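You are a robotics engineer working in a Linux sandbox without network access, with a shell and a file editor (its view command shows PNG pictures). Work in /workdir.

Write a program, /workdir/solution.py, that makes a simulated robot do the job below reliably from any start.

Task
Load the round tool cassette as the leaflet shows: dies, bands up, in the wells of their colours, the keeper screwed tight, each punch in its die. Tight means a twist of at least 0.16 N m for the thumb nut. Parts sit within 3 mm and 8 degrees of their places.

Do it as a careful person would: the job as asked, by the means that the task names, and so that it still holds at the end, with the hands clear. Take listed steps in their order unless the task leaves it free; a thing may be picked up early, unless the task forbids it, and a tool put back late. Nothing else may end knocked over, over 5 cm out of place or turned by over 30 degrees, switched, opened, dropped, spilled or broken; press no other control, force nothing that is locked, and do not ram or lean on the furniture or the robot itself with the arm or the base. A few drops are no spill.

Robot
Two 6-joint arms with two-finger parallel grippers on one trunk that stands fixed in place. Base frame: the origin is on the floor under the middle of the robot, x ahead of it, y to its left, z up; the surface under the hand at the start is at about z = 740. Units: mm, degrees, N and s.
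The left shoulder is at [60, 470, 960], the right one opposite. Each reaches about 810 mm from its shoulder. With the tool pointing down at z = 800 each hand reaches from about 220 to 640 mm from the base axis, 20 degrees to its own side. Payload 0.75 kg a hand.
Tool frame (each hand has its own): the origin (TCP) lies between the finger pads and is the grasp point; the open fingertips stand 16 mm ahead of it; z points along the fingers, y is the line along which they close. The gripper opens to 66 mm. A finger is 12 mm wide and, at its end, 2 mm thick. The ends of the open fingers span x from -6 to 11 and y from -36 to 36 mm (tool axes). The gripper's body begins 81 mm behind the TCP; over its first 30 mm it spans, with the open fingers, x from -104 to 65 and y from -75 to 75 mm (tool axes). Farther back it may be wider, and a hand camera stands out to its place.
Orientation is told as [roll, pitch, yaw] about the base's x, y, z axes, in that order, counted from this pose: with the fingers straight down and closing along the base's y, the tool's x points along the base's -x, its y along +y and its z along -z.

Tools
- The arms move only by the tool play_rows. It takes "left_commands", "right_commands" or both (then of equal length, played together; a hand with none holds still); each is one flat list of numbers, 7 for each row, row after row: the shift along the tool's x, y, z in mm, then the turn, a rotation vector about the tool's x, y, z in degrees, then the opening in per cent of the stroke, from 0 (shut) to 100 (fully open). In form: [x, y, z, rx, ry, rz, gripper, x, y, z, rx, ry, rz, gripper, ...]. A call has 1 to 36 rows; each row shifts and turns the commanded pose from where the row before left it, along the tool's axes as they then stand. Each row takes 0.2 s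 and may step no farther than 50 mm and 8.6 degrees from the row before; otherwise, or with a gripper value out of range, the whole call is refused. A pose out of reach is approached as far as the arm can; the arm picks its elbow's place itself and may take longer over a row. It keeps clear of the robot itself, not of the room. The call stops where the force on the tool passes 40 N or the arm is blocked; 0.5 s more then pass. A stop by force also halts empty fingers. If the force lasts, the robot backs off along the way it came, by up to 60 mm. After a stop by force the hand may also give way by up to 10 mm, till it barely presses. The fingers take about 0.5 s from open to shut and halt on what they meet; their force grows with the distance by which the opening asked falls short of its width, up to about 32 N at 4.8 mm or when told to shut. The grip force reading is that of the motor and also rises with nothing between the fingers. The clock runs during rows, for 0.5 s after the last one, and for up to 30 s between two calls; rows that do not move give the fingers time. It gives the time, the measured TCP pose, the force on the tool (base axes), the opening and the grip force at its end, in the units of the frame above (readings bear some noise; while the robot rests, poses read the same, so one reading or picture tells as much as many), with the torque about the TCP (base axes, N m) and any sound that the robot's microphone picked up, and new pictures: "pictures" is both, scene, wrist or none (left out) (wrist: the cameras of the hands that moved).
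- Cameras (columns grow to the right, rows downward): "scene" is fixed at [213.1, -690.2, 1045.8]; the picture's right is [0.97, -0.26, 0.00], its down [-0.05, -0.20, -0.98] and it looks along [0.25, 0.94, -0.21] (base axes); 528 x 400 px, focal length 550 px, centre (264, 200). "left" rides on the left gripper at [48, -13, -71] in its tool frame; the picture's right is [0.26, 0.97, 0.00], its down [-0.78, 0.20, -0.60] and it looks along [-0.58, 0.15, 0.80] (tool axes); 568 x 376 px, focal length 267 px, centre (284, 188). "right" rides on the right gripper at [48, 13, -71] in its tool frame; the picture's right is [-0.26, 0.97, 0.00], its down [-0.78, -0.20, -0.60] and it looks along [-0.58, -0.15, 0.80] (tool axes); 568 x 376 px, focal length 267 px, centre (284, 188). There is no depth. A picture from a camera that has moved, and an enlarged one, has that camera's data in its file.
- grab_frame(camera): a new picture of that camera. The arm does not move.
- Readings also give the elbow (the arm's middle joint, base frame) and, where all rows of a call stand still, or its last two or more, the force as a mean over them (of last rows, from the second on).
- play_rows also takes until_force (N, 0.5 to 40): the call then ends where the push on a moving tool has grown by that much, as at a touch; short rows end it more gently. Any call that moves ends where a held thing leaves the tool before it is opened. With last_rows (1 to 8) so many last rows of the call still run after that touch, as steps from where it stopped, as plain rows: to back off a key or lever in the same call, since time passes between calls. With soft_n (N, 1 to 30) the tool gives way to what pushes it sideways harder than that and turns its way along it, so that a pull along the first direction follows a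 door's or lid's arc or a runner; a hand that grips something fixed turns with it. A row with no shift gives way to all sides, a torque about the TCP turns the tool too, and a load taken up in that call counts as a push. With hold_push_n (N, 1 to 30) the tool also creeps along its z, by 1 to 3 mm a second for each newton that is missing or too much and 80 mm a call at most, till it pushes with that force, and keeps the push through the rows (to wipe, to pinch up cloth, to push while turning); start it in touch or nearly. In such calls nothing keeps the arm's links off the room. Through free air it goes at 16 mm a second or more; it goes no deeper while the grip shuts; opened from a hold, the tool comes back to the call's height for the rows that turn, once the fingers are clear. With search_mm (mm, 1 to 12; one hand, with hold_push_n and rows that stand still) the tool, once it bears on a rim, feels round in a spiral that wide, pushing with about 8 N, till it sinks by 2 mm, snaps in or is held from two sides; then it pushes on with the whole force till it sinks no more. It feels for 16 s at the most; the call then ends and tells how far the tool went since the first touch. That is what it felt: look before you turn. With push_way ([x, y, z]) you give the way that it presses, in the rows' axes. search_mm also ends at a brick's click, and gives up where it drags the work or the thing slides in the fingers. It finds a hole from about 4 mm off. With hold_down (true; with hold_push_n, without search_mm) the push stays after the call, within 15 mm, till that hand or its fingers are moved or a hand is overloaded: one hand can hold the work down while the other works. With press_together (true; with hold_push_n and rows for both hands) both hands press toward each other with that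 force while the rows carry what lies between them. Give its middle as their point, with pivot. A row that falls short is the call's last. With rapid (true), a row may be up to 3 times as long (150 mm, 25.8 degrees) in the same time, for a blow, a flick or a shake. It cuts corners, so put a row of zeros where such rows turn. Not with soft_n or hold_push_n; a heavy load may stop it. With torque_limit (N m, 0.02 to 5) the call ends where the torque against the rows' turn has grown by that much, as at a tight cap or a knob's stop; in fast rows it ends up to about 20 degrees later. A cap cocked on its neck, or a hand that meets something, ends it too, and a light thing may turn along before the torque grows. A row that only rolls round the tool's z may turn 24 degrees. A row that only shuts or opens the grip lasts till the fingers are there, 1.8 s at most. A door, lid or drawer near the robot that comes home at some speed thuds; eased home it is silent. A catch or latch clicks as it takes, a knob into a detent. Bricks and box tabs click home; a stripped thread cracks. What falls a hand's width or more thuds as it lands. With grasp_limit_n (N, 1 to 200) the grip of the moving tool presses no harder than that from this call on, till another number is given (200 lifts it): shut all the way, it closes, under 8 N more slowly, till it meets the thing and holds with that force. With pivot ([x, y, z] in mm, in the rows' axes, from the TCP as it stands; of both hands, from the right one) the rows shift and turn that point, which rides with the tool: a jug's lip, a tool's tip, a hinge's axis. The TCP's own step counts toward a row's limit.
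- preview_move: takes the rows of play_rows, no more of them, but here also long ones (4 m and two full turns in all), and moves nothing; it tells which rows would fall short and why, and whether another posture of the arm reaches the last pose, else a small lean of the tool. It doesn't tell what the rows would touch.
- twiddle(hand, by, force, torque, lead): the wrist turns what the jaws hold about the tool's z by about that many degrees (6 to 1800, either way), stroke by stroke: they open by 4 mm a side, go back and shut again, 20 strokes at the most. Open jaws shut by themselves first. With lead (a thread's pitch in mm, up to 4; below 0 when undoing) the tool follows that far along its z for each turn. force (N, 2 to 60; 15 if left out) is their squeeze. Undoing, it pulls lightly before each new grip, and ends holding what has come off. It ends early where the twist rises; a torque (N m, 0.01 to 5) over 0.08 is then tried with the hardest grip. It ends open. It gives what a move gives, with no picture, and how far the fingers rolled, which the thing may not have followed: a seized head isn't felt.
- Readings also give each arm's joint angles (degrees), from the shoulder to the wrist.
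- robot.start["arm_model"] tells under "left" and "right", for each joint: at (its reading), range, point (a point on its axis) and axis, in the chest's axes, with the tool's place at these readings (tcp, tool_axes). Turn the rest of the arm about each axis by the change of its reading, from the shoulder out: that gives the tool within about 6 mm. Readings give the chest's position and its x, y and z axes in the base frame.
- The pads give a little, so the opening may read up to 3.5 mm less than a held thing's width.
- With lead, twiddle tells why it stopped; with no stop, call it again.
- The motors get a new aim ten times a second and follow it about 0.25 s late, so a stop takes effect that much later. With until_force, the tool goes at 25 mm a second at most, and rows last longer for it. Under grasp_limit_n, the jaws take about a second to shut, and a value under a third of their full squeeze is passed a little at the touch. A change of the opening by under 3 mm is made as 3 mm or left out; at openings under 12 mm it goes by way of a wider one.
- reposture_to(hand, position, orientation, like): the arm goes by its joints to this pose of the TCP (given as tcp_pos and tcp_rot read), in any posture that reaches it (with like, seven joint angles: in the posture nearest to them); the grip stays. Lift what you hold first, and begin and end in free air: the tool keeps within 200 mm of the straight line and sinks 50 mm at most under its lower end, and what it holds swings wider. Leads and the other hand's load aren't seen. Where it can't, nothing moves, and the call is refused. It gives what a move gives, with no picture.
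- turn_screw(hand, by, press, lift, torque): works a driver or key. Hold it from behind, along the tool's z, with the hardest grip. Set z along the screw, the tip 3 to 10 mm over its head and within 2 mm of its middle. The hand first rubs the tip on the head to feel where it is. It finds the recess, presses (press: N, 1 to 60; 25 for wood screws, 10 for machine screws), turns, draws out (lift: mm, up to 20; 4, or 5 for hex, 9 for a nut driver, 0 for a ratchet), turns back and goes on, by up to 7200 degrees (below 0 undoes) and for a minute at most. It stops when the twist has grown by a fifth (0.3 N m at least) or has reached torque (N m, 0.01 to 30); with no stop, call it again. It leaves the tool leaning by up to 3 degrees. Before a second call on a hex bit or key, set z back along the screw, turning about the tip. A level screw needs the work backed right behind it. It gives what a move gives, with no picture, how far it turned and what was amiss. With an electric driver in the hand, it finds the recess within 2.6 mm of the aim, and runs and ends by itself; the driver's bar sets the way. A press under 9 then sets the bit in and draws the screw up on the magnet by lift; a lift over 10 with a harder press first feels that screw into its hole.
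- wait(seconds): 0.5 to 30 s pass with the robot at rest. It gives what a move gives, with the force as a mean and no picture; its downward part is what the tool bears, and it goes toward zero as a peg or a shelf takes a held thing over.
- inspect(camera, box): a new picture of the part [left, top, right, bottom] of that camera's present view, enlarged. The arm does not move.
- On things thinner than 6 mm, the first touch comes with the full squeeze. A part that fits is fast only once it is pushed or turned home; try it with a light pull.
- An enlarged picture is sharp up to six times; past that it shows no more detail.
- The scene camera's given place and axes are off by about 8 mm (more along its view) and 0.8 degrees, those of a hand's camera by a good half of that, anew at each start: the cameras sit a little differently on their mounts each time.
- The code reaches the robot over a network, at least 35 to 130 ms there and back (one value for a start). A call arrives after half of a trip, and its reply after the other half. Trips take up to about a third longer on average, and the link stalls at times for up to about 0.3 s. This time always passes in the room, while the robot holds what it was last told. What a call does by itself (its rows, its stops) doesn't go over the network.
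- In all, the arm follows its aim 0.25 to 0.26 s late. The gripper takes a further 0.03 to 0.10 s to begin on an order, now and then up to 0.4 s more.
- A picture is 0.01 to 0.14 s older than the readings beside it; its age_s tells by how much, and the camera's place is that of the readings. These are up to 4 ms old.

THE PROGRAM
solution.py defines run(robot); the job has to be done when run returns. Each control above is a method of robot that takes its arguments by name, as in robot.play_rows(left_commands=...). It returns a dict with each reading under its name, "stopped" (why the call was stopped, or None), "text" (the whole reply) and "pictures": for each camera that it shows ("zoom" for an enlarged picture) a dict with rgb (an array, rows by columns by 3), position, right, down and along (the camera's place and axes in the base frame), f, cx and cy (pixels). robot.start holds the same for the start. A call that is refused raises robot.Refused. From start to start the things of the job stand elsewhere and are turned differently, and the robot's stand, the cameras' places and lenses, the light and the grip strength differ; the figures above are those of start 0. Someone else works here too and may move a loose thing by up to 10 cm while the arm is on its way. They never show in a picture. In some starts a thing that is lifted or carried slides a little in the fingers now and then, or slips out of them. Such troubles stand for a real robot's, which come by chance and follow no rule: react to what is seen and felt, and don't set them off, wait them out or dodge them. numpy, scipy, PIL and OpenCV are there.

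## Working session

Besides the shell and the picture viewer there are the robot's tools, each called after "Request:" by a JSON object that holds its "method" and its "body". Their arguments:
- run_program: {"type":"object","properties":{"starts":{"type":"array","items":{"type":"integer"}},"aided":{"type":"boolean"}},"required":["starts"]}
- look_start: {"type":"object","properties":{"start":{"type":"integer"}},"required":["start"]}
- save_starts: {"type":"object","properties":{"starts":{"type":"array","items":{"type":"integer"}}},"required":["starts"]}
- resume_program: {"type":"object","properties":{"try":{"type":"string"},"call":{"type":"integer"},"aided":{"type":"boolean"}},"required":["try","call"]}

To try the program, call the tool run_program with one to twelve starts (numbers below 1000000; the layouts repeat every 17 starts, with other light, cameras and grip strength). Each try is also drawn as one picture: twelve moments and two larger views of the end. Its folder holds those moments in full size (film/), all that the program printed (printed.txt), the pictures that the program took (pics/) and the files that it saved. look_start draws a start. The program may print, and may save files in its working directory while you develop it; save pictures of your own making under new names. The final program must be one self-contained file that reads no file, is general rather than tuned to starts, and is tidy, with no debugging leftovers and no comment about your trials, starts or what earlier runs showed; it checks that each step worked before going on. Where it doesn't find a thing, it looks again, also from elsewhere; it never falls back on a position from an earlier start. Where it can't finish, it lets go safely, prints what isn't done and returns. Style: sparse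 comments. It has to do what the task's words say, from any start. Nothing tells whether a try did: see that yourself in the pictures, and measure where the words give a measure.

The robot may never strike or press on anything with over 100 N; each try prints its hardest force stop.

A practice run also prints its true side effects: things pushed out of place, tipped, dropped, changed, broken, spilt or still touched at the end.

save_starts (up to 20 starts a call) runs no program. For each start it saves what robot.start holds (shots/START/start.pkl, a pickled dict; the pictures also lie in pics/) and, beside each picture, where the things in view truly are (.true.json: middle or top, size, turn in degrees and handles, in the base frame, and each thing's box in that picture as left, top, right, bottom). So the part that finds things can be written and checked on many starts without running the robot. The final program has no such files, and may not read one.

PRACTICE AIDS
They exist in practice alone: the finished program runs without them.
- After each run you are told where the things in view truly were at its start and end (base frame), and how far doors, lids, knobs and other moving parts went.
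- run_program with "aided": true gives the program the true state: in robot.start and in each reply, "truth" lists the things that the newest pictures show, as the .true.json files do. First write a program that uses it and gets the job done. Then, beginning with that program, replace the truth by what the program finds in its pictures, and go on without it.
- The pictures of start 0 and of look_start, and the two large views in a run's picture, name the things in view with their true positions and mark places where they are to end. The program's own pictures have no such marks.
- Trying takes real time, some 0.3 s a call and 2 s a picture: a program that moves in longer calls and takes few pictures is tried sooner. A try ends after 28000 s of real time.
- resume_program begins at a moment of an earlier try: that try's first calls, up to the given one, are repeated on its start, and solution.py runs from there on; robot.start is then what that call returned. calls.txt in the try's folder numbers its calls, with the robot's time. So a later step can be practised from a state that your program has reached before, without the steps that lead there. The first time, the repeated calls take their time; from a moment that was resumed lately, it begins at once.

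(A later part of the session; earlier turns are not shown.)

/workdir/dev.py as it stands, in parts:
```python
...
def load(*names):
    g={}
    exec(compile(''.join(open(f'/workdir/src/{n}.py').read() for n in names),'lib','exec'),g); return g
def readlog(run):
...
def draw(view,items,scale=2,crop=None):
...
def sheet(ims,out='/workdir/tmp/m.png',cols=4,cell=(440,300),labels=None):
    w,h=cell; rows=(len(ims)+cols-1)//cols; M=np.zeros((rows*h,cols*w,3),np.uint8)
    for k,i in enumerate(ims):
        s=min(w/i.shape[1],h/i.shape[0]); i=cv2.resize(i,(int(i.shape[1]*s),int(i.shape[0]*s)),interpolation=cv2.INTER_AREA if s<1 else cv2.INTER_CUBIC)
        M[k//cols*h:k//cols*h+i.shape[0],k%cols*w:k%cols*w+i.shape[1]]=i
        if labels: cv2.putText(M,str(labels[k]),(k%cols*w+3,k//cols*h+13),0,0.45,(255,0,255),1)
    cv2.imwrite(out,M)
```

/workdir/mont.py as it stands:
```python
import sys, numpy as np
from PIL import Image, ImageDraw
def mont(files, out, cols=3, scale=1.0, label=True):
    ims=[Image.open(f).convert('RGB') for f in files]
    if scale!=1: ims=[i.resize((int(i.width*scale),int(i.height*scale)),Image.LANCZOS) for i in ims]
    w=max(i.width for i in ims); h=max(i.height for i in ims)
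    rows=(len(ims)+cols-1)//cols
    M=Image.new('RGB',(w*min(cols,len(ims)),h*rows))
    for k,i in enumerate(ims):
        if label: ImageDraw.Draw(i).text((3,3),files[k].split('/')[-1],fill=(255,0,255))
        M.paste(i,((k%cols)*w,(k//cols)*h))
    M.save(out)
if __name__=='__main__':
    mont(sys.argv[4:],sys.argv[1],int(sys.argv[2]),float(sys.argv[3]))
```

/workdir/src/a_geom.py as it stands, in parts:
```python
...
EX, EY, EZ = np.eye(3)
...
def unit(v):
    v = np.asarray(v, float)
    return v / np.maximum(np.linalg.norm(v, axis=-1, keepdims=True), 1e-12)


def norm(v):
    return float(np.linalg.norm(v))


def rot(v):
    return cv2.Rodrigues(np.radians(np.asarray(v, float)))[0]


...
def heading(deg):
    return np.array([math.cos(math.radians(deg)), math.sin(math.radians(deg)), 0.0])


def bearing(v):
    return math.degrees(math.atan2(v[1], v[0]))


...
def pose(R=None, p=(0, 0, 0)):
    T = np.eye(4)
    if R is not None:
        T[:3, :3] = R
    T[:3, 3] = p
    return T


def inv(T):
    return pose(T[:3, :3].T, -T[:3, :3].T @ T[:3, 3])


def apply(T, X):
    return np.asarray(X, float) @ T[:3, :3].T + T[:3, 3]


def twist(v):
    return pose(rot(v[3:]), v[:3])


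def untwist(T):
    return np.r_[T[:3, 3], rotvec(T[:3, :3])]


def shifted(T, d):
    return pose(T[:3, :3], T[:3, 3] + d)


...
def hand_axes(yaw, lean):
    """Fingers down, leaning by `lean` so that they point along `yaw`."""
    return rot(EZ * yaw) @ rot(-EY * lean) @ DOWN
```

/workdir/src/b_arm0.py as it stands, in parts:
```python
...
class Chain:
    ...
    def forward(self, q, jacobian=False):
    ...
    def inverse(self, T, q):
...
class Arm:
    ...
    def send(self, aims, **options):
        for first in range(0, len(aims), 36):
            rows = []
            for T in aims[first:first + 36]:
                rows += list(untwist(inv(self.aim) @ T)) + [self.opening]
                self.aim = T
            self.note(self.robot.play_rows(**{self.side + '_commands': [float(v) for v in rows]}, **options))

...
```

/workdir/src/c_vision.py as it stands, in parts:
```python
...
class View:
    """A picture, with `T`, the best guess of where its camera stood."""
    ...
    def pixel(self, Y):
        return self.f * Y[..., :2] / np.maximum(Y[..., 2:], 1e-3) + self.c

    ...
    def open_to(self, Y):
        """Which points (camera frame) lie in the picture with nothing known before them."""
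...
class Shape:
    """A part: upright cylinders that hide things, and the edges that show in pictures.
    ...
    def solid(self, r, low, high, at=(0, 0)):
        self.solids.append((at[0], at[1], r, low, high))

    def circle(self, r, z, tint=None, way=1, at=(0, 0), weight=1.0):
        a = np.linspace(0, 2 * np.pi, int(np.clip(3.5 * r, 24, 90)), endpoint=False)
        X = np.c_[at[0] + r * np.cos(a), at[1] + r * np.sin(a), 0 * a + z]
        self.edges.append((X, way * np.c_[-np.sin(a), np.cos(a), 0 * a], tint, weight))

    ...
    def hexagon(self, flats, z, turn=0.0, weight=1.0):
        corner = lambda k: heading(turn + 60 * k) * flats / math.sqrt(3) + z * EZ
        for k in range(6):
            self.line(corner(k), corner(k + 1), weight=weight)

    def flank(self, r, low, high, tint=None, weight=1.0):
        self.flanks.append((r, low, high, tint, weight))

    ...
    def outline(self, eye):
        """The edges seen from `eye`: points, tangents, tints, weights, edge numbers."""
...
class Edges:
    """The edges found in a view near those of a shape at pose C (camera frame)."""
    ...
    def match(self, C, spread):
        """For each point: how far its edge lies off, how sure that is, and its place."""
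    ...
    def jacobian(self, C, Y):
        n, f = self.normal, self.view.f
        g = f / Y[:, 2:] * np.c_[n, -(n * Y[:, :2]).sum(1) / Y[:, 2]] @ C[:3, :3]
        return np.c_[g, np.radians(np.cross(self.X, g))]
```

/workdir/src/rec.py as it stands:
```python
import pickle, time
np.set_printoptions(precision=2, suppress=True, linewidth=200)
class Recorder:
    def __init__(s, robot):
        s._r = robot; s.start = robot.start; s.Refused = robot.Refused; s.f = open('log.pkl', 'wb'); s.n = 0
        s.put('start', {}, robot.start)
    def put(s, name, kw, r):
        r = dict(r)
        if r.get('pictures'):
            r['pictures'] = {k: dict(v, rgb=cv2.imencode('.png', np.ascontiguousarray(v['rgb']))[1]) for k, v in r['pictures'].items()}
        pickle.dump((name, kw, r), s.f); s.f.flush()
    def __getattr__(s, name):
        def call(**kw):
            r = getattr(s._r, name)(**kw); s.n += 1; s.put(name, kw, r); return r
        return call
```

View /workdir/tmp/m.png

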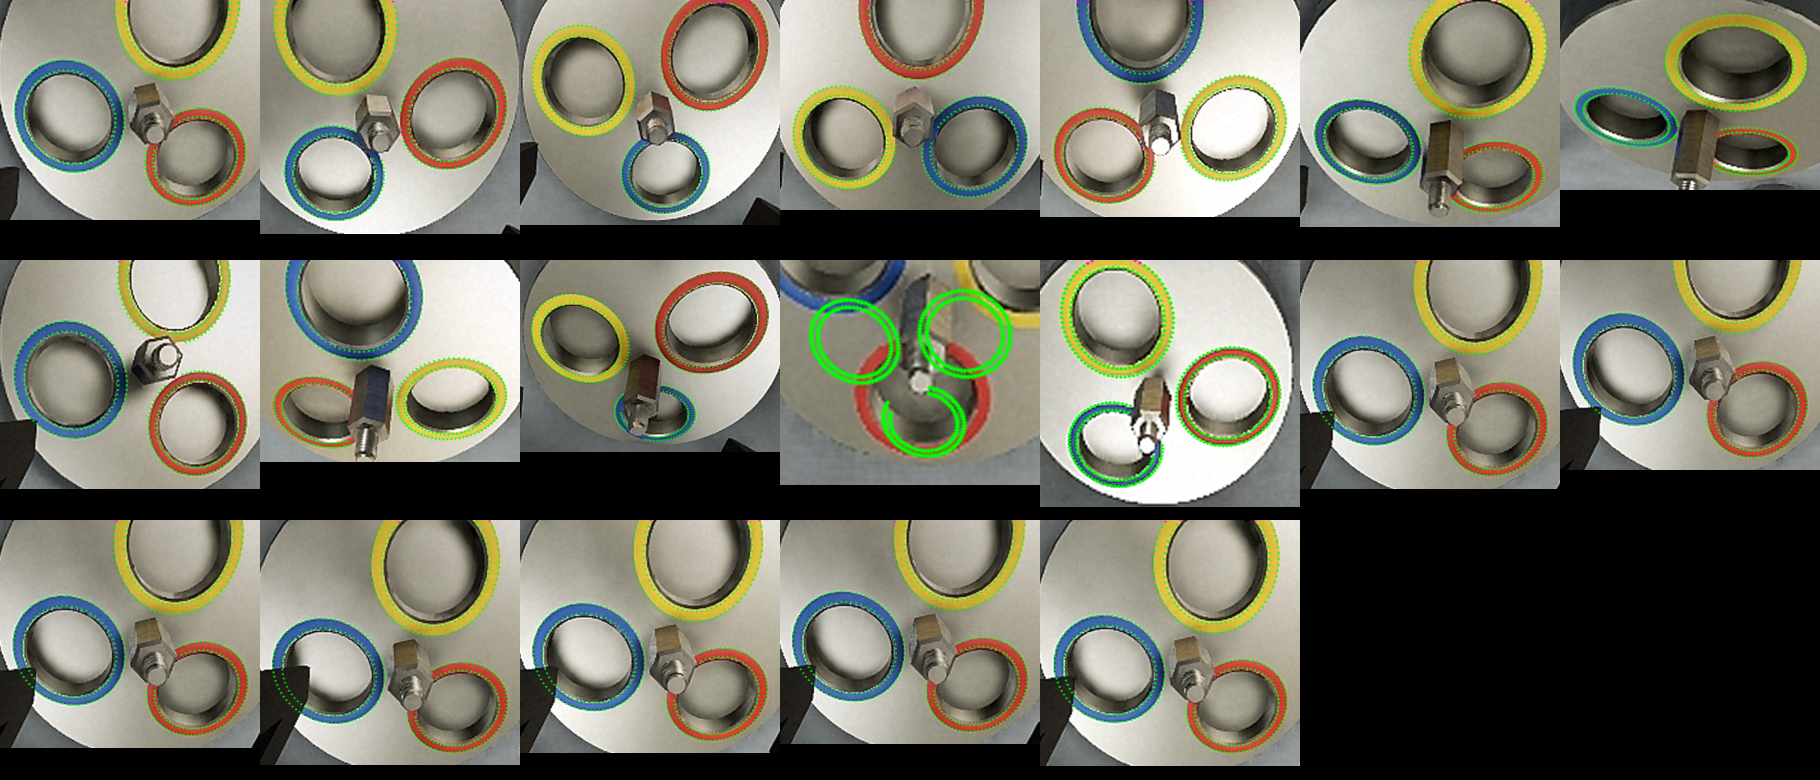

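```bash
cd /workdir; cat > exp1.py <<'EOF'
def jmove(L,q1,rest=2):
    q0=L.chain.inverse(L.aim,L.q); n=1
    while True:
        A=[L.chain.forward(q0+(q1-q0)*(k/n)) for k in range(n+1)]
        D=np.array([untwist(inv(a)@b) for a,b in zip(A,A[1:])])
        if np.linalg.norm(D[:,:3],axis=1).max()<40 and np.linalg.norm(D[:,3:],axis=1).max()<8: break
        n+=1
    L.send(A[1:]+A[-1:]*rest)
def run(robot):
    robot = Recorder(robot)
    T={t['name']:t for t in robot.start['truth']}
    arms={s:Arm(robot,s) for s in ('left','right')}
    mount={s:inv(arms[s].read)@View(robot.start['pictures'][s]).T for s in arms}
    def go(L,G,yaw):
        q0=L.q.copy(); sg=1 if L.side=='left' else -1
        q0[0]=-sg*bearing(G[:3,3]-L.chain.shoulder); q0[5]=q0[0]+sg*yaw
        q=L.chain.inverse(G,q0)
        if q is None or q[2]<25: print('skip',G[:3,3]); return False
        jmove(L,q); return True
    def shoot(L,X,half):
        Y=apply(inv(L.read@mount[L.side]),X); u=267.2*Y[:2]/Y[2]+[284,188]; h=half*267.2/Y[2]
        robot.inspect(camera=L.side,box=[max(0,u[0]-h*1.5),max(0,u[1]-h),min(568,u[0]+1.5*h),min(376,u[1]+h)])
    def look(L,name,yaw,lean,d,half):
        b=np.array(T[name]['centre']); R=hand_axes(yaw,lean); G=pose(R,b-R@np.array([0,0,d]))
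        G[2,3]=max(G[2,3],835)
        if go(L,G,yaw): shoot(L,b,half); print(robot.n,name)
    L=arms['left']; Rr=arms['right']
    for a in (L,Rr):
        for g in (100,60,30):
            a.opening=g; a.send([a.aim]*4); robot.grab_frame(camera=a.side); robot.inspect(camera=a.side,box=[180,70,400,216])
        a.opening=100
    for name in ['yellow hexagon die','blue piercing die','red upsetting die','yellow hexagon punch']:
        for yaw,lean in [(-20,0),(-50,30)]: look(L,name,yaw,lean,70,40)
    look(L,'cassette base',-45,0,90,50); look(L,'cassette base',-45,40,90,50); look(L,'cassette base',-45,-25,90,40)
    go(L,pose(hand_axes(0,0),[300,300,950]),0)
    for name,h in [('keeper disc',55),('red upsetting punch',42),('blue piercing punch',42),('thumb nut',32)]:
        for yaw,lean in [(50,0),(40,35)]: look(Rr,name,yaw,lean,70,h)
    look(Rr,'keeper disc',50,-25,70,35); look(Rr,'punch stand',50,0,120,70)
    go(Rr,pose(hand_axes(0,15),[520,0,1000]),0); robot.grab_frame(camera='right'); robot.inspect(camera='right',box=[150,150,450,376])
EOF
cat src/a_geom.py src/b_arm0.py src/c_vision.py src/rec.py exp1.py > solution.py
```

```text
(no output)
```

Request:
{"method": "run_program", "body": {"starts": [0], "aided": true}}

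```text
start 0: the program ran to its end; ended at 56 s after 53 calls; force stops 0; side effects: none; picture: runs/007_start0/film.png
truly, at the start (base frame, mm): cassette base middle [383.0, 162.0, 769.0], turned -79.0 degrees; red upsetting die middle [601.0, 350.0, 753.0], turned -82.0 degrees; red upsetting punch middle [398.0, 34.0, 771.0], turned -154.0 degrees; yellow hexagon die middle [434.0, 295.0, 753.0], turned 125.0 degrees; yellow hexagon punch middle [566.0, 153.0, 771.0], turned -117.0 degrees; blue piercing die middle [502.0, 150.0, 753.0], turned -172.0 degrees; blue piercing punch middle [492.0, -163.0, 771.0], turned 17.0 degrees; keeper disc middle [351.0, -77.0, 748.0], turned -176.0 degrees; thumb nut middle [580.0, -153.0, 748.0], turned 156.0 degrees; punch stand middle [510.0, -35.0, 752.0], turned -90.0 degrees; carbide segment middle [345.0, -287.0, 754.0], turned 110.0 degrees; carbide segment middle [410.0, -287.0, 754.0], turned -110.0 degrees; carbide segment middle [475.0, -287.0, 754.0], turned 40.0 degrees; carbide segment middle [345.0, -345.0, 754.0], turned -10.0 degrees; carbide segment middle [410.0, -345.0, 754.0], turned 10.0 degrees; carbide segment middle [475.0, -345.0, 754.0], turned 175.0 degrees
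truly, at the end (base frame, mm): cassette base middle [383.0, 162.0, 769.0], turned -79.0 degrees; red upsetting die middle [601.0, 350.0, 753.0], turned -82.0 degrees; red upsetting punch middle [398.0, 34.0, 771.0], turned -154.0 degrees; yellow hexagon die middle [434.0, 295.0, 753.0], turned 125.0 degrees; yellow hexagon punch middle [566.0, 153.0, 771.0], turned -117.0 degrees; blue piercing die middle [502.0, 150.0, 753.0], turned -172.0 degrees; blue piercing punch middle [492.0, -163.0, 771.0], turned 17.0 degrees; keeper disc middle [422.0, -105.0, 748.0], turned -177.0 degrees; thumb nut middle [580.0, -153.0, 748.0], turned 156.0 degrees; carbide segment middle [475.0, -287.0, 754.0], turned 40.0 degrees; punch stand middle [510.0, -35.0, 752.0], turned -90.0 degrees; leaflet middle [755.0, 74.0, 873.0], turned -89.0 degrees; leaflet middle [714.0, -470.0, 873.0], turned -90.0 degrees
20 yellow hexagon die
22 yellow hexagon die
24 blue piercing die
26 blue piercing die
28 red upsetting die
30 red upsetting die
skip [566. 153. 841.]
32 yellow hexagon punch
34 cassette base
36 cassette base
38 cassette base
41 keeper disc
43 keeper disc
skip [398.  34. 841.]
45 red upsetting punch
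47 blue piercing punch
49 blue piercing punch
skip [ 580. -153.  835.]
51 thumb nut
skip [370.02 -54.34 835.  ]
skip [510. -35. 872.]
skip [ 520.    0. 1000.]
```

```bash
cd /workdir; python3 mont.py tmp/m.png 5 0.68 $(ls runs/007_start0/pics/*zoom.png | tail -n +7)
```

```text
(no output)
```

View /workdir/tmp/m.png

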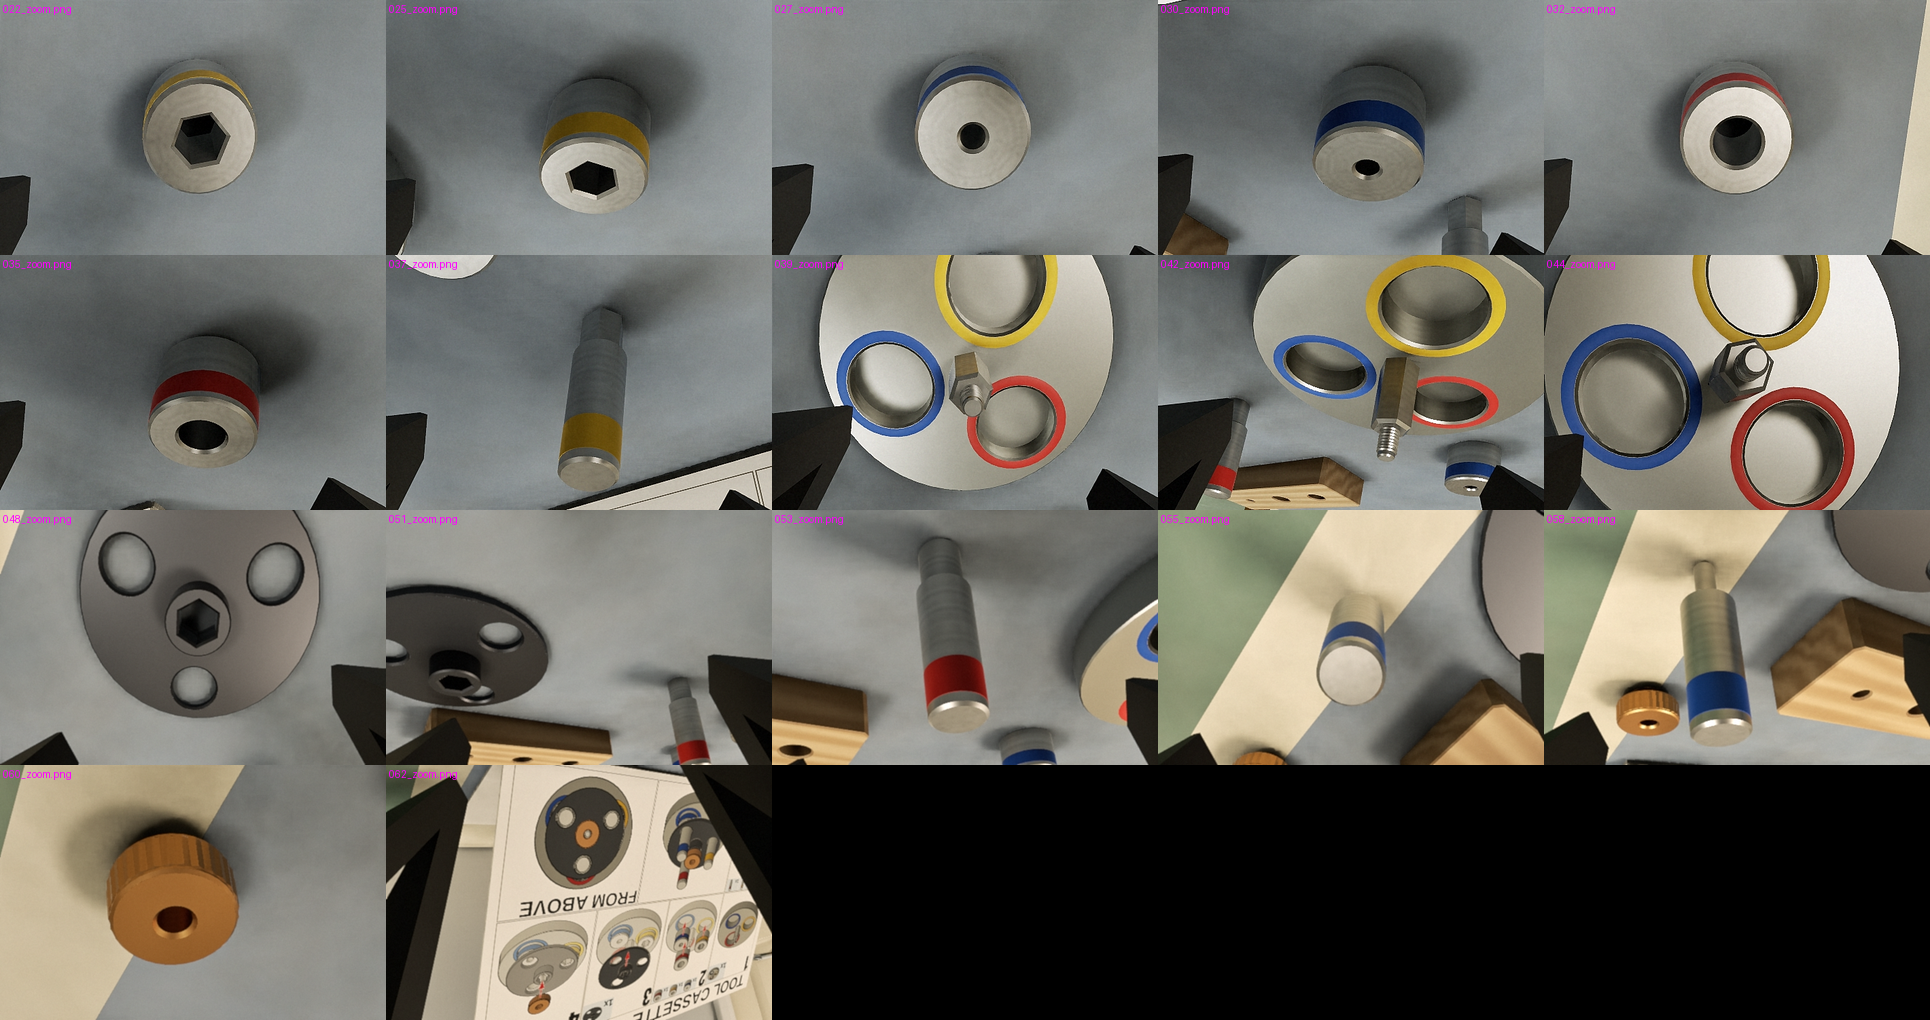

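```bash
cd /workdir; cat >> src/c_vision.py <<'EOF'
def slide(view, shape, C, reach):
    """Search the picture within `reach` mm for the shape: its best pose there, and how well it matches."""
    X, along, tint, weight, _ = shape.outline(inv(C)[:3, 3])
    Y = apply(C, X)
    depth = max(Y[:, 2].mean(), 20.0)
    scale = min(1.0, 1.1 * depth / view.f)
    small = cv2.resize(view.rgb, None, fx=scale, fy=scale, interpolation=cv2.INTER_AREA)
    small = cv2.GaussianBlur(small, (0, 0), 0.9)
    level = small.mean(2, keepdims=True) + 40
    gx, gy = (cv2.Sobel(small, cv2.CV_32F, i, 1 - i, scale=0.125) / level for i in (1, 0))
    uv = view.pixel(Y)
    tangent = view.pixel(Y + 0.05 * along @ C[:3, :3].T) - uv
    angle = np.round(np.arctan2(-tangent[:, 0], tangent[:, 1]) * 8 / np.pi).astype(int) % 16
    n = int(math.ceil(reach * view.f * scale / depth))
    corner = np.floor(uv * scale).astype(int) + n
    usable = (Y[:, 2] > 5) & np.all((corner >= 0) & (corner < np.array(small.shape[1::-1]) + 2 * n), axis=1)
    score, maps = np.zeros((2 * n + 1, 2 * n + 1), np.float32), {}
    for (u, v), a, t, w in zip(corner[usable], angle[usable], tint[usable], weight[usable]):
        key = (a if t.any() else a % 8, tuple(t))
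        if key not in maps:
            c, s = math.cos(a * np.pi / 8), math.sin(a * np.pi / 8)
            across, lengthwise = c * gx + s * gy, c * gy - s * gx
            if t.any():
                g = across @ np.float32(t) - 0.8 * np.abs(lengthwise @ np.float32(t))
            else:
                g = np.abs(across).mean(2) - 0.8 * np.abs(lengthwise).mean(2)
            g = np.maximum(g, 0) ** 2
            maps[key] = np.pad(cv2.dilate(g / (g + 0.03 ** 2), np.ones((2, 2))), 2 * n)
        score += w * maps[key][v:v + 2 * n + 1, u:u + 2 * n + 1]
    score = cv2.GaussianBlur(score / weight.sum(), (0, 0), 0.7)
    v, u = np.unravel_index(score.argmax(), score.shape)
    middle = Y.mean(0)
    moved = np.r_[(view.pixel(middle) + (np.array([u, v]) - n) / scale - view.c) / view.f, 1]
    return shifted(C, unit(moved) * norm(middle) - middle), float(score.max())


EOF
cat > src/d_parts.py <<'EOF'
# ---------------------------------------------------------------- the parts

WELLS = {'red': 90.0, 'yellow': 210.0, 'blue': 330.0}
WELL_RING, BASE_TOP, POST_TOP, STUD_TOP = 32.0, 18.0, 46.0, 58.0
TIP_LENGTH = 14.0
TIP_WIDTH = {'red': 14.0, 'yellow': 13.0, 'blue': 7.0}


def base_shape():
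    s = Shape()
    s.solid(59.0, 0, BASE_TOP)
    s.solid(8.0, BASE_TOP, POST_TOP - 1)
    s.solid(3.0, POST_TOP, STUD_TOP)
    for colour, angle in WELLS.items():
        at = WELL_RING * heading(angle)
        s.circle(22.0, BASE_TOP, colour, 1, at)
        s.circle(18.5, BASE_TOP, colour, -1, at)
    s.circle(59.0, BASE_TOP)
    s.circle(3.0, STUD_TOP)
    s.hexagon(12, POST_TOP, 0)
    s.circle(60, 0.5)
    return s


def die_shape(colour):
    s = Shape()
    s.solid(17.0, 0.5, 24.5)
    s.circle(17.1, 15.0, colour, 1)
    s.circle(17.1, 23.0, colour, -1)
    s.circle(15.5, 26.0)
    s.circle(17.0, 24.5)
    s.circle(17.0, 1.0)
    if colour == 'yellow':
        s.hexagon(15.5, 26.0)
    else:
        s.circle(TIP_WIDTH[colour] / 2 + 1.2, 26.0)
    s.flank(17.1, 15.0, 23.0, colour)
    s.flank(17.0, 1.0, 15.0)
    return s


def punch_shape(colour):
    s = Shape()
    r = TIP_WIDTH[colour] / 2
    s.solid(9.0, TIP_LENGTH, 60.5)
    s.solid(r, 0.5, TIP_LENGTH)
    s.circle(9.1, 46.0, colour, 1)
    s.circle(9.1, 58.0, colour, -1)
    s.circle(7.5, 62.0)
    s.circle(9.0, 60.5)
    s.circle(9.0, TIP_LENGTH)
    s.circle(r, 0.7)
    s.flank(9.1, 46.0, 58.0, colour)
    s.flank(9.0, TIP_LENGTH, 46.0)
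    s.flank(r, 0.7, TIP_LENGTH)
    return s


def keeper_shape():
    s = Shape()
    s.solid(48.5, 0.3, 3.5)
    s.solid(13.0, 4.0, 16.0)
    s.circle(49.0, 3.5)
    s.circle(49.0, 0.5)
    for angle in WELLS.values():
        s.circle(11.5, 4.0, at=WELL_RING * heading(angle))
    s.circle(12.0, 17.0)
    s.circle(13.0, 16.0)
    s.circle(13.0, 4.0)
    s.hexagon(15.5, 17.0)
    s.flank(13.0, 4.0, 16.0)
    return s


def nut_shape():
    s = Shape()
    s.solid(15.0, 6.0, 15.0)
    s.solid(10.0, 0.0, 6.0)
    s.circle(15.0, 15.0)
    s.circle(15.0, 6.0, 'brass')
    s.circle(14.0, 16.0)
    s.circle(4.5, 16.0)
    s.circle(10.0, 0.3)
    s.flank(15.0, 6.0, 15.0, 'brass')
    return s


EOF
cat > t4.py <<'EOF'
from dev import *
globals().update(load('a_geom','c_vision','d_parts'))
def fit(view,shape,C,sched=(6,3,1.5,1),rs=1.5):
    C0=C
    for sp in sched:
        E=Edges(view,shape,C,2.5*sp)
        if not len(E.X): break
        for it in range(4):
            off,w,Y=E.match(C,sp); J=E.jacobian(C,Y); P=np.diag([1/15**2]*3+[1/rs**2]*3)
            H=(J.T*w)@J/sp**2/4+P; C=C@twist(np.linalg.solve(H,J.T@(w*off)/sp**2/4-P@untwist(inv(C0)@C)))
    return C,E
S={'cassette base':base_shape(),'keeper disc':keeper_shape(),'thumb nut':nut_shape()}
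for c,n in (('red','upsetting'),('yellow','hexagon'),('blue','piercing')): S[f'{c} {n} die']=die_shape(c); S[f'{c} {n} punch']=punch_shape(c)
items=[]
log=readlog('007'); T={t['name']:t for t in log[0][2]['truth']}
todo=[(log[int(l.split()[0])][2]['pictures']['zoom'],l.strip().split(' ',1)[1],T) for l in open('runs/007_start0/printed.txt') if l[0].isdigit() and not l.startswith('43')]
log=readlog('006')
todo+=[(r['pictures']['zoom'],n,T) for (a,b,r),n in zip(log[-8:],['blue piercing punch','yellow hexagon punch','red upsetting punch','thumb nut','keeper disc','yellow hexagon die','red upsetting die','cassette base'])]
ims=[]
for p,n,T in todo:
    v=View(p); t=T[n]; W=pose(rot(EZ*t['yaw']),[*t['centre'][:2],740]); C=inv(v.T)@W
    C,sc=slide(v,S[n],C,20); C,E=fit(v,S[n],C,rs=3 if v.f<2000 else 0.5); items.append((n,v,C)); ims.append(draw(v,[(S[n],C)],2,20))
sheet(ims,cols=7,cell=(270,290))
pickle.dump([(n,p,C) for (n,v,C),(p,_,_) in zip(items,todo)],open('tmp/items.pkl','wb'))
EOF
python3 t4.py
```

```text
(no output)
```

View /workdir/tmp/m.png

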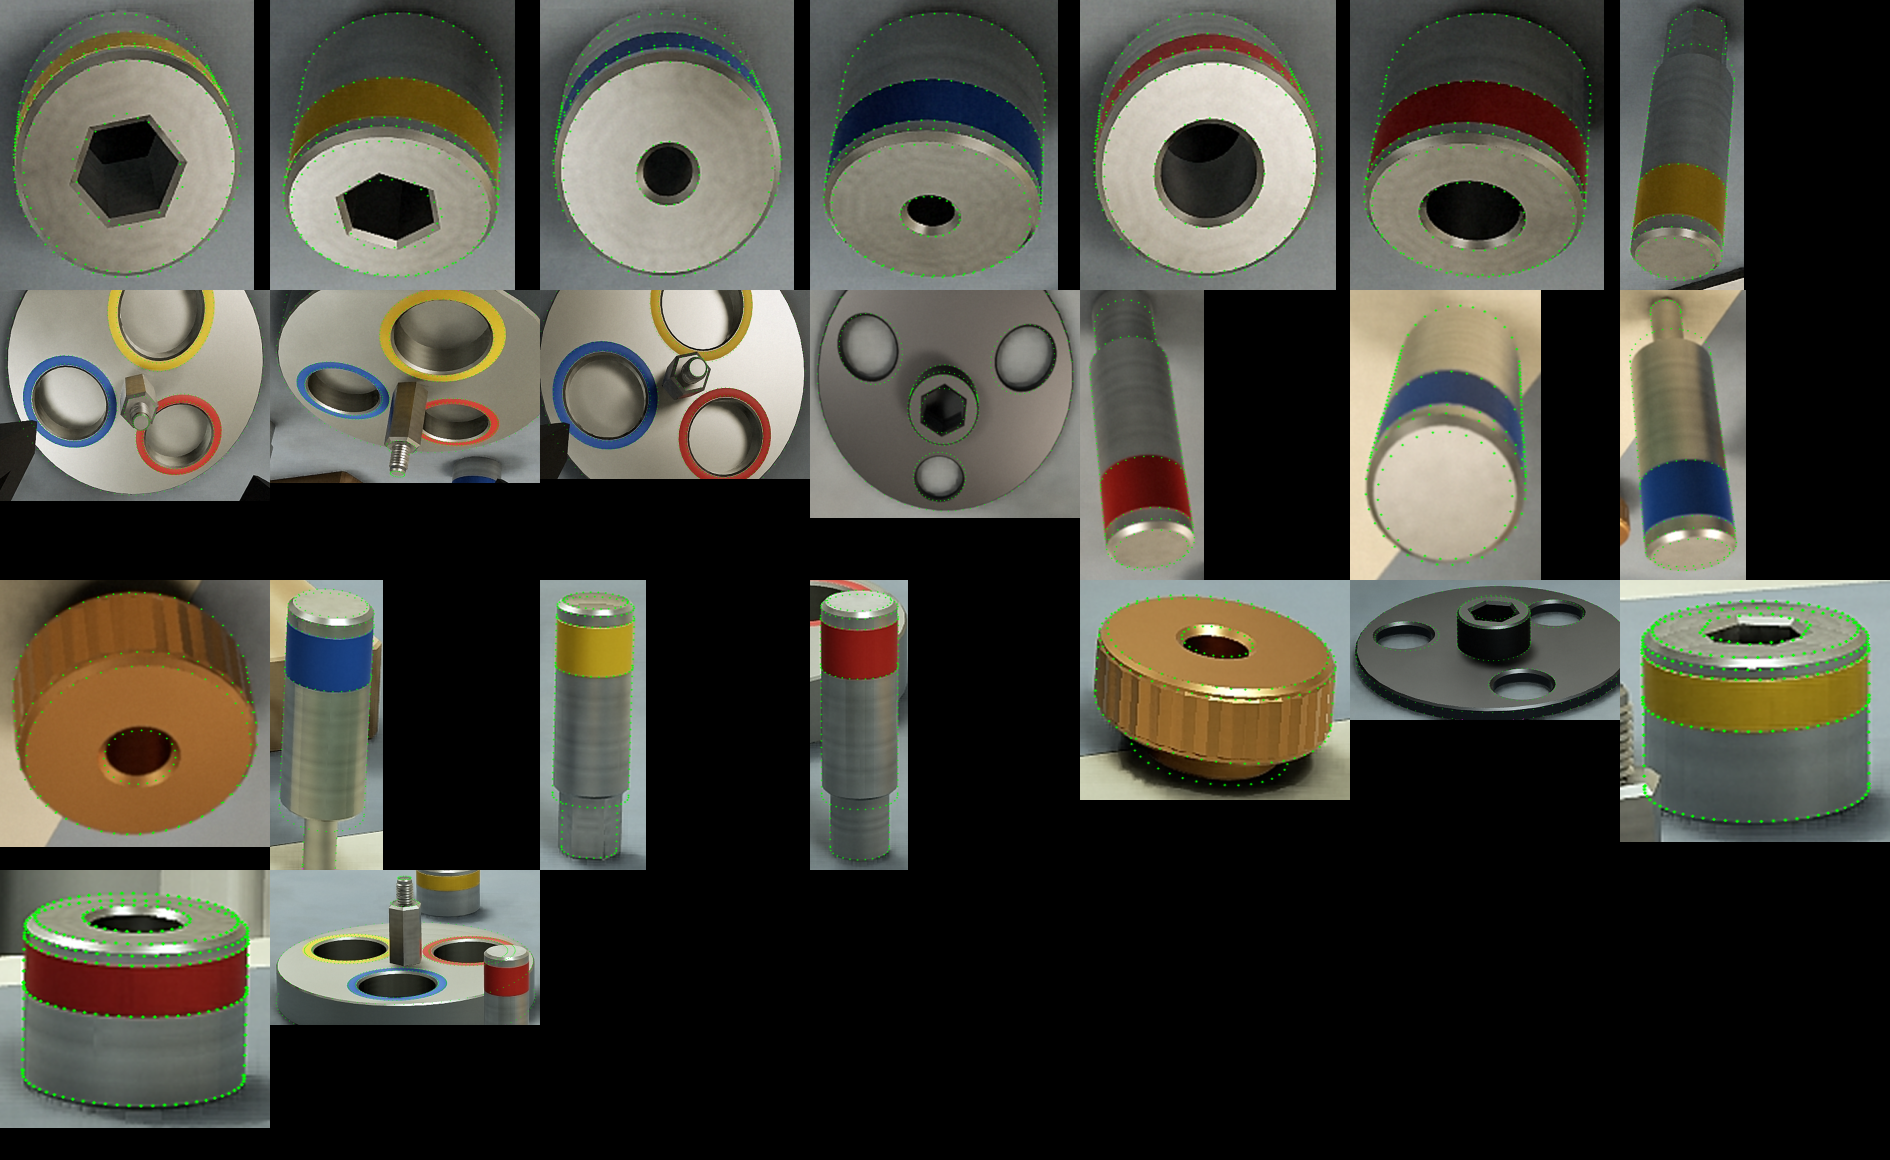

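```bash
cd /workdir; cat > t5.py <<'EOF'
from dev import *
globals().update(load('a_geom','c_vision','d_parts'))
exec(open('t4.py').read().split("S={")[0].split("\n",2)[2])
def mk(n,P):
    s=Shape(); c=n.split()[0]; g=lambda k:P[k]
    if 'base' in n:
        h=g('b_h'); s.solid(59,0,h-.1); s.solid(8,h,g('b_post')-1); s.solid(3,46,57.8)
        for col,a in WELLS.items():
            at=g('b_rho')*heading(a); s.circle(g('b_ro'),h,col,1,at); s.circle(g('b_ri'),h,col,-1,at); s.circle(g('b_well'),h-g('b_wc'),None,1,at,weight=.5)
        s.circle(60-g('b_c'),h); s.circle(60,h-g('b_c'));s.circle(g('b_stud'),58); s.hexagon(g('b_hex'),g('b_post')); s.hexagon(g('b_hex2'),g('b_post2')); s.hexagon(g('b_hex2'),h); s.circle(60,0.3); s.flank(60,1,15)
    elif 'die' in n:
        s.solid(17,.5,24.3); s.circle(g('d_br'),g('d_b0'),c,1); s.circle(g('d_br'),g('d_b1'),c,-1); s.circle(17-g('d_c'),26); s.circle(17,26-g('d_c2')); s.circle(17,g('d_foot'))
        if c=='yellow': s.hexagon(g('d_y'),26); s.hexagon(g('d_yi'),26-g('d_hc'))
        else: s.circle(g('d_'+c[0]),26); s.circle(g('d_'+c[0]+'i'),26-g('d_hc'))
        s.flank(g('d_br'),15,22,c); s.flank(17,1,14)
    elif 'punch' in n:
        r=g('p_'+c[0]); L=g('p_L'); s.solid(9,L,60.3); s.solid(r,1,L)
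        s.circle(g('p_br'),g('p_b0'),c,1); s.circle(g('p_br'),g('p_b1'),c,-1); s.circle(9-g('p_c'),62); s.circle(9,62-g('p_c2')); s.circle(9,L); s.circle(r,g('p_foot'))
        s.flank(g('p_br'),47,57,c); s.flank(9,18,45); s.flank(r,1,14)
    elif 'keeper' in n:
        t=g('k_t'); s.solid(48.3,.3,t-.5); s.solid(g('k_hub'),t,15.5); s.circle(49-g('k_c'),t); s.circle(49,t-g('k_c')); s.circle(49,.3)
        for a in WELLS.values(): s.circle(g('k_hole'),t,at=g('k_rho')*heading(a))
        s.circle(g('k_hub')-g('k_hc'),17); s.circle(g('k_hub'),17-g('k_hc')); s.circle(g('k_hub'),t); s.hexagon(g('k_hex'),17); s.flank(g('k_hub'),5,15)
    else:
        s.solid(14.9,g('n_z0'),14.5); s.solid(g('n_col'),0,5); s.circle(15,g('n_z1')); s.circle(15,g('n_z0'),'brass'); s.circle(g('n_top'),16); s.circle(g('n_hole'),16); s.circle(g('n_hi'),16-g('n_hc')); s.circle(g('n_col'),.3); s.flank(15,6.5,14,'brass')
    return s
P=dict(b_h=18,b_post=46,b_post2=44.5,b_rho=32,b_ro=22.4,b_ri=18.9,b_well=17.4,b_wc=1.5,b_c=1,b_stud=3,b_hex=12,b_hex2=14,d_br=17.1,d_b0=14.5,d_b1=22.8,d_c=1.3,d_c2=1.3,d_foot=1,d_y=15.5,d_yi=13.5,d_r=8.2,d_ri=7.2,d_b=4.7,d_bi=3.7,d_hc=1,
 p_r=7,p_y=7,p_b=3.5,p_L=16,p_br=9.1,p_b0=46,p_b1=58,p_c=1.2,p_c2=1.2,p_foot=.7,k_t=4,k_hub=13,k_c=.5,k_hole=11.5,k_rho=32,k_hc=1,k_hex=15.5,n_z0=6,n_z1=14.7,n_col=9,n_top=13.8,n_hole=5,n_hi=4,n_hc=1)
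P={k:v+0.0013 for k,v in P.items()}; P0=dict(P)
items=[(n,View(p),C) for n,p,C in pickle.load(open('tmp/items.pkl','rb'))]
Cs=pickle.load(open('tmp/C.pkl','rb')); pics=[r['pictures']['left'] for a,b,r in readlog('006') if a=='grab_frame']
items+=[('cassette base',View(p),C) for k,(p,C) in enumerate(zip(pics,Cs)) if k<10]
keys=list(P)
for sp in (3,3,2,2,1.5,1.5,1,1,1):
    H=np.eye(len(keys))/1.0**2; b=np.array([P0[k]-P[k] for k in keys])/1.0**2; new=[]
    for n,v,C in items:
        s=mk(n,P); C,E=fit(v,s,C,(sp,),rs=1 if v.f<2000 else 0.2); E=Edges(v,s,C,3*sp); off,w,Y=E.match(C,sp); J=E.jacobian(C,Y); eye=inv(C)[:3,3]
        X0=s.outline(eye)[0]; seen=v.open_to(apply(C,X0)); D=np.zeros((len(off),len(keys)))
        for i,k in enumerate(keys):
            if k[0]!={'base':'b','die':'d','punch':'p','disc':'k','nut':'n'}[n.split()[-1]]: continue
            X1=mk(n,{**P,k:P[k]+1e-6}).outline(eye)[0]
            if X1.shape==X0.shape: D[:,i]=((X1-X0)[seen]/1e-6*J[:,:3]).sum(1)
        w=w*E.weight/sp**2/4
        A=(J.T*w)@J+np.diag([1/15**2]*3+[1/(1 if v.f<2000 else .3)**2]*3); Bm=(D.T*w)@J
        H+=(D.T*w)@D-Bm@np.linalg.solve(A,Bm.T); b+=D.T@(w*off)-Bm@np.linalg.solve(A,J.T@(w*off)); new.append((n,v,C))
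    items=new; d=np.linalg.solve(H,b)
    for k,x in zip(keys,d): P[k]+=x
sd=np.sqrt(np.diag(np.linalg.inv(H)))
print('  '.join(f'{k}={P[k]:.2f}({s:.2f})' for k,s in zip(keys,sd)))
sel=[1,6,9,10,11,14,18,16,22]
sheet([draw(v,[(mk(n,P),C)],2,10) for n,v,C in [items[i] for i in sel]],cols=5,cell=(380,400))
EOF
python3 t5.py
```

```text
b_h=18.07(0.10)  b_post=46.47(0.14)  b_post2=44.50(1.00)  b_rho=33.41(0.03)  b_ro=22.67(0.02)  b_ri=18.66(0.02)  b_well=17.40(1.00)  b_wc=1.50(1.00)  b_c=0.05(0.05)  b_stud=3.03(0.05)  b_hex=12.64(0.11)  b_hex2=13.83(0.90)  d_br=17.04(0.04)  d_b0=15.02(0.09)  d_b1=23.18(0.09)  d_c=1.04(0.04)  d_c2=0.95(0.06)  d_foot=0.91(0.13)  d_y=14.34(0.15)  d_yi=13.86(0.16)  d_r=8.23(0.07)  d_ri=7.19(0.07)  d_b=4.75(0.07)  d_bi=3.71(0.07)  d_hc=0.96(0.08)  p_r=6.95(0.09)  p_y=7.39(0.10)  p_b=3.49(0.09)  p_L=16.40(0.19)  p_br=9.05(0.05)  p_b0=45.97(0.10)  p_b1=58.12(0.09)  p_c=1.03(0.06)  p_c2=0.94(0.07)  p_foot=0.19(0.25)  k_t=4.84(0.07)  k_hub=13.04(0.05)  k_c=0.63(0.05)  k_hole=11.12(0.04)  k_rho=33.04(0.07)  k_hc=0.73(0.07)  k_hex=15.80(0.17)  n_z0=6.37(0.12)  n_z1=15.63(0.08)  n_col=8.02(0.22)  n_top=14.70(0.07)  n_hole=4.92(0.10)  n_hi=4.12(0.07)  n_hc=0.54(0.11)
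```

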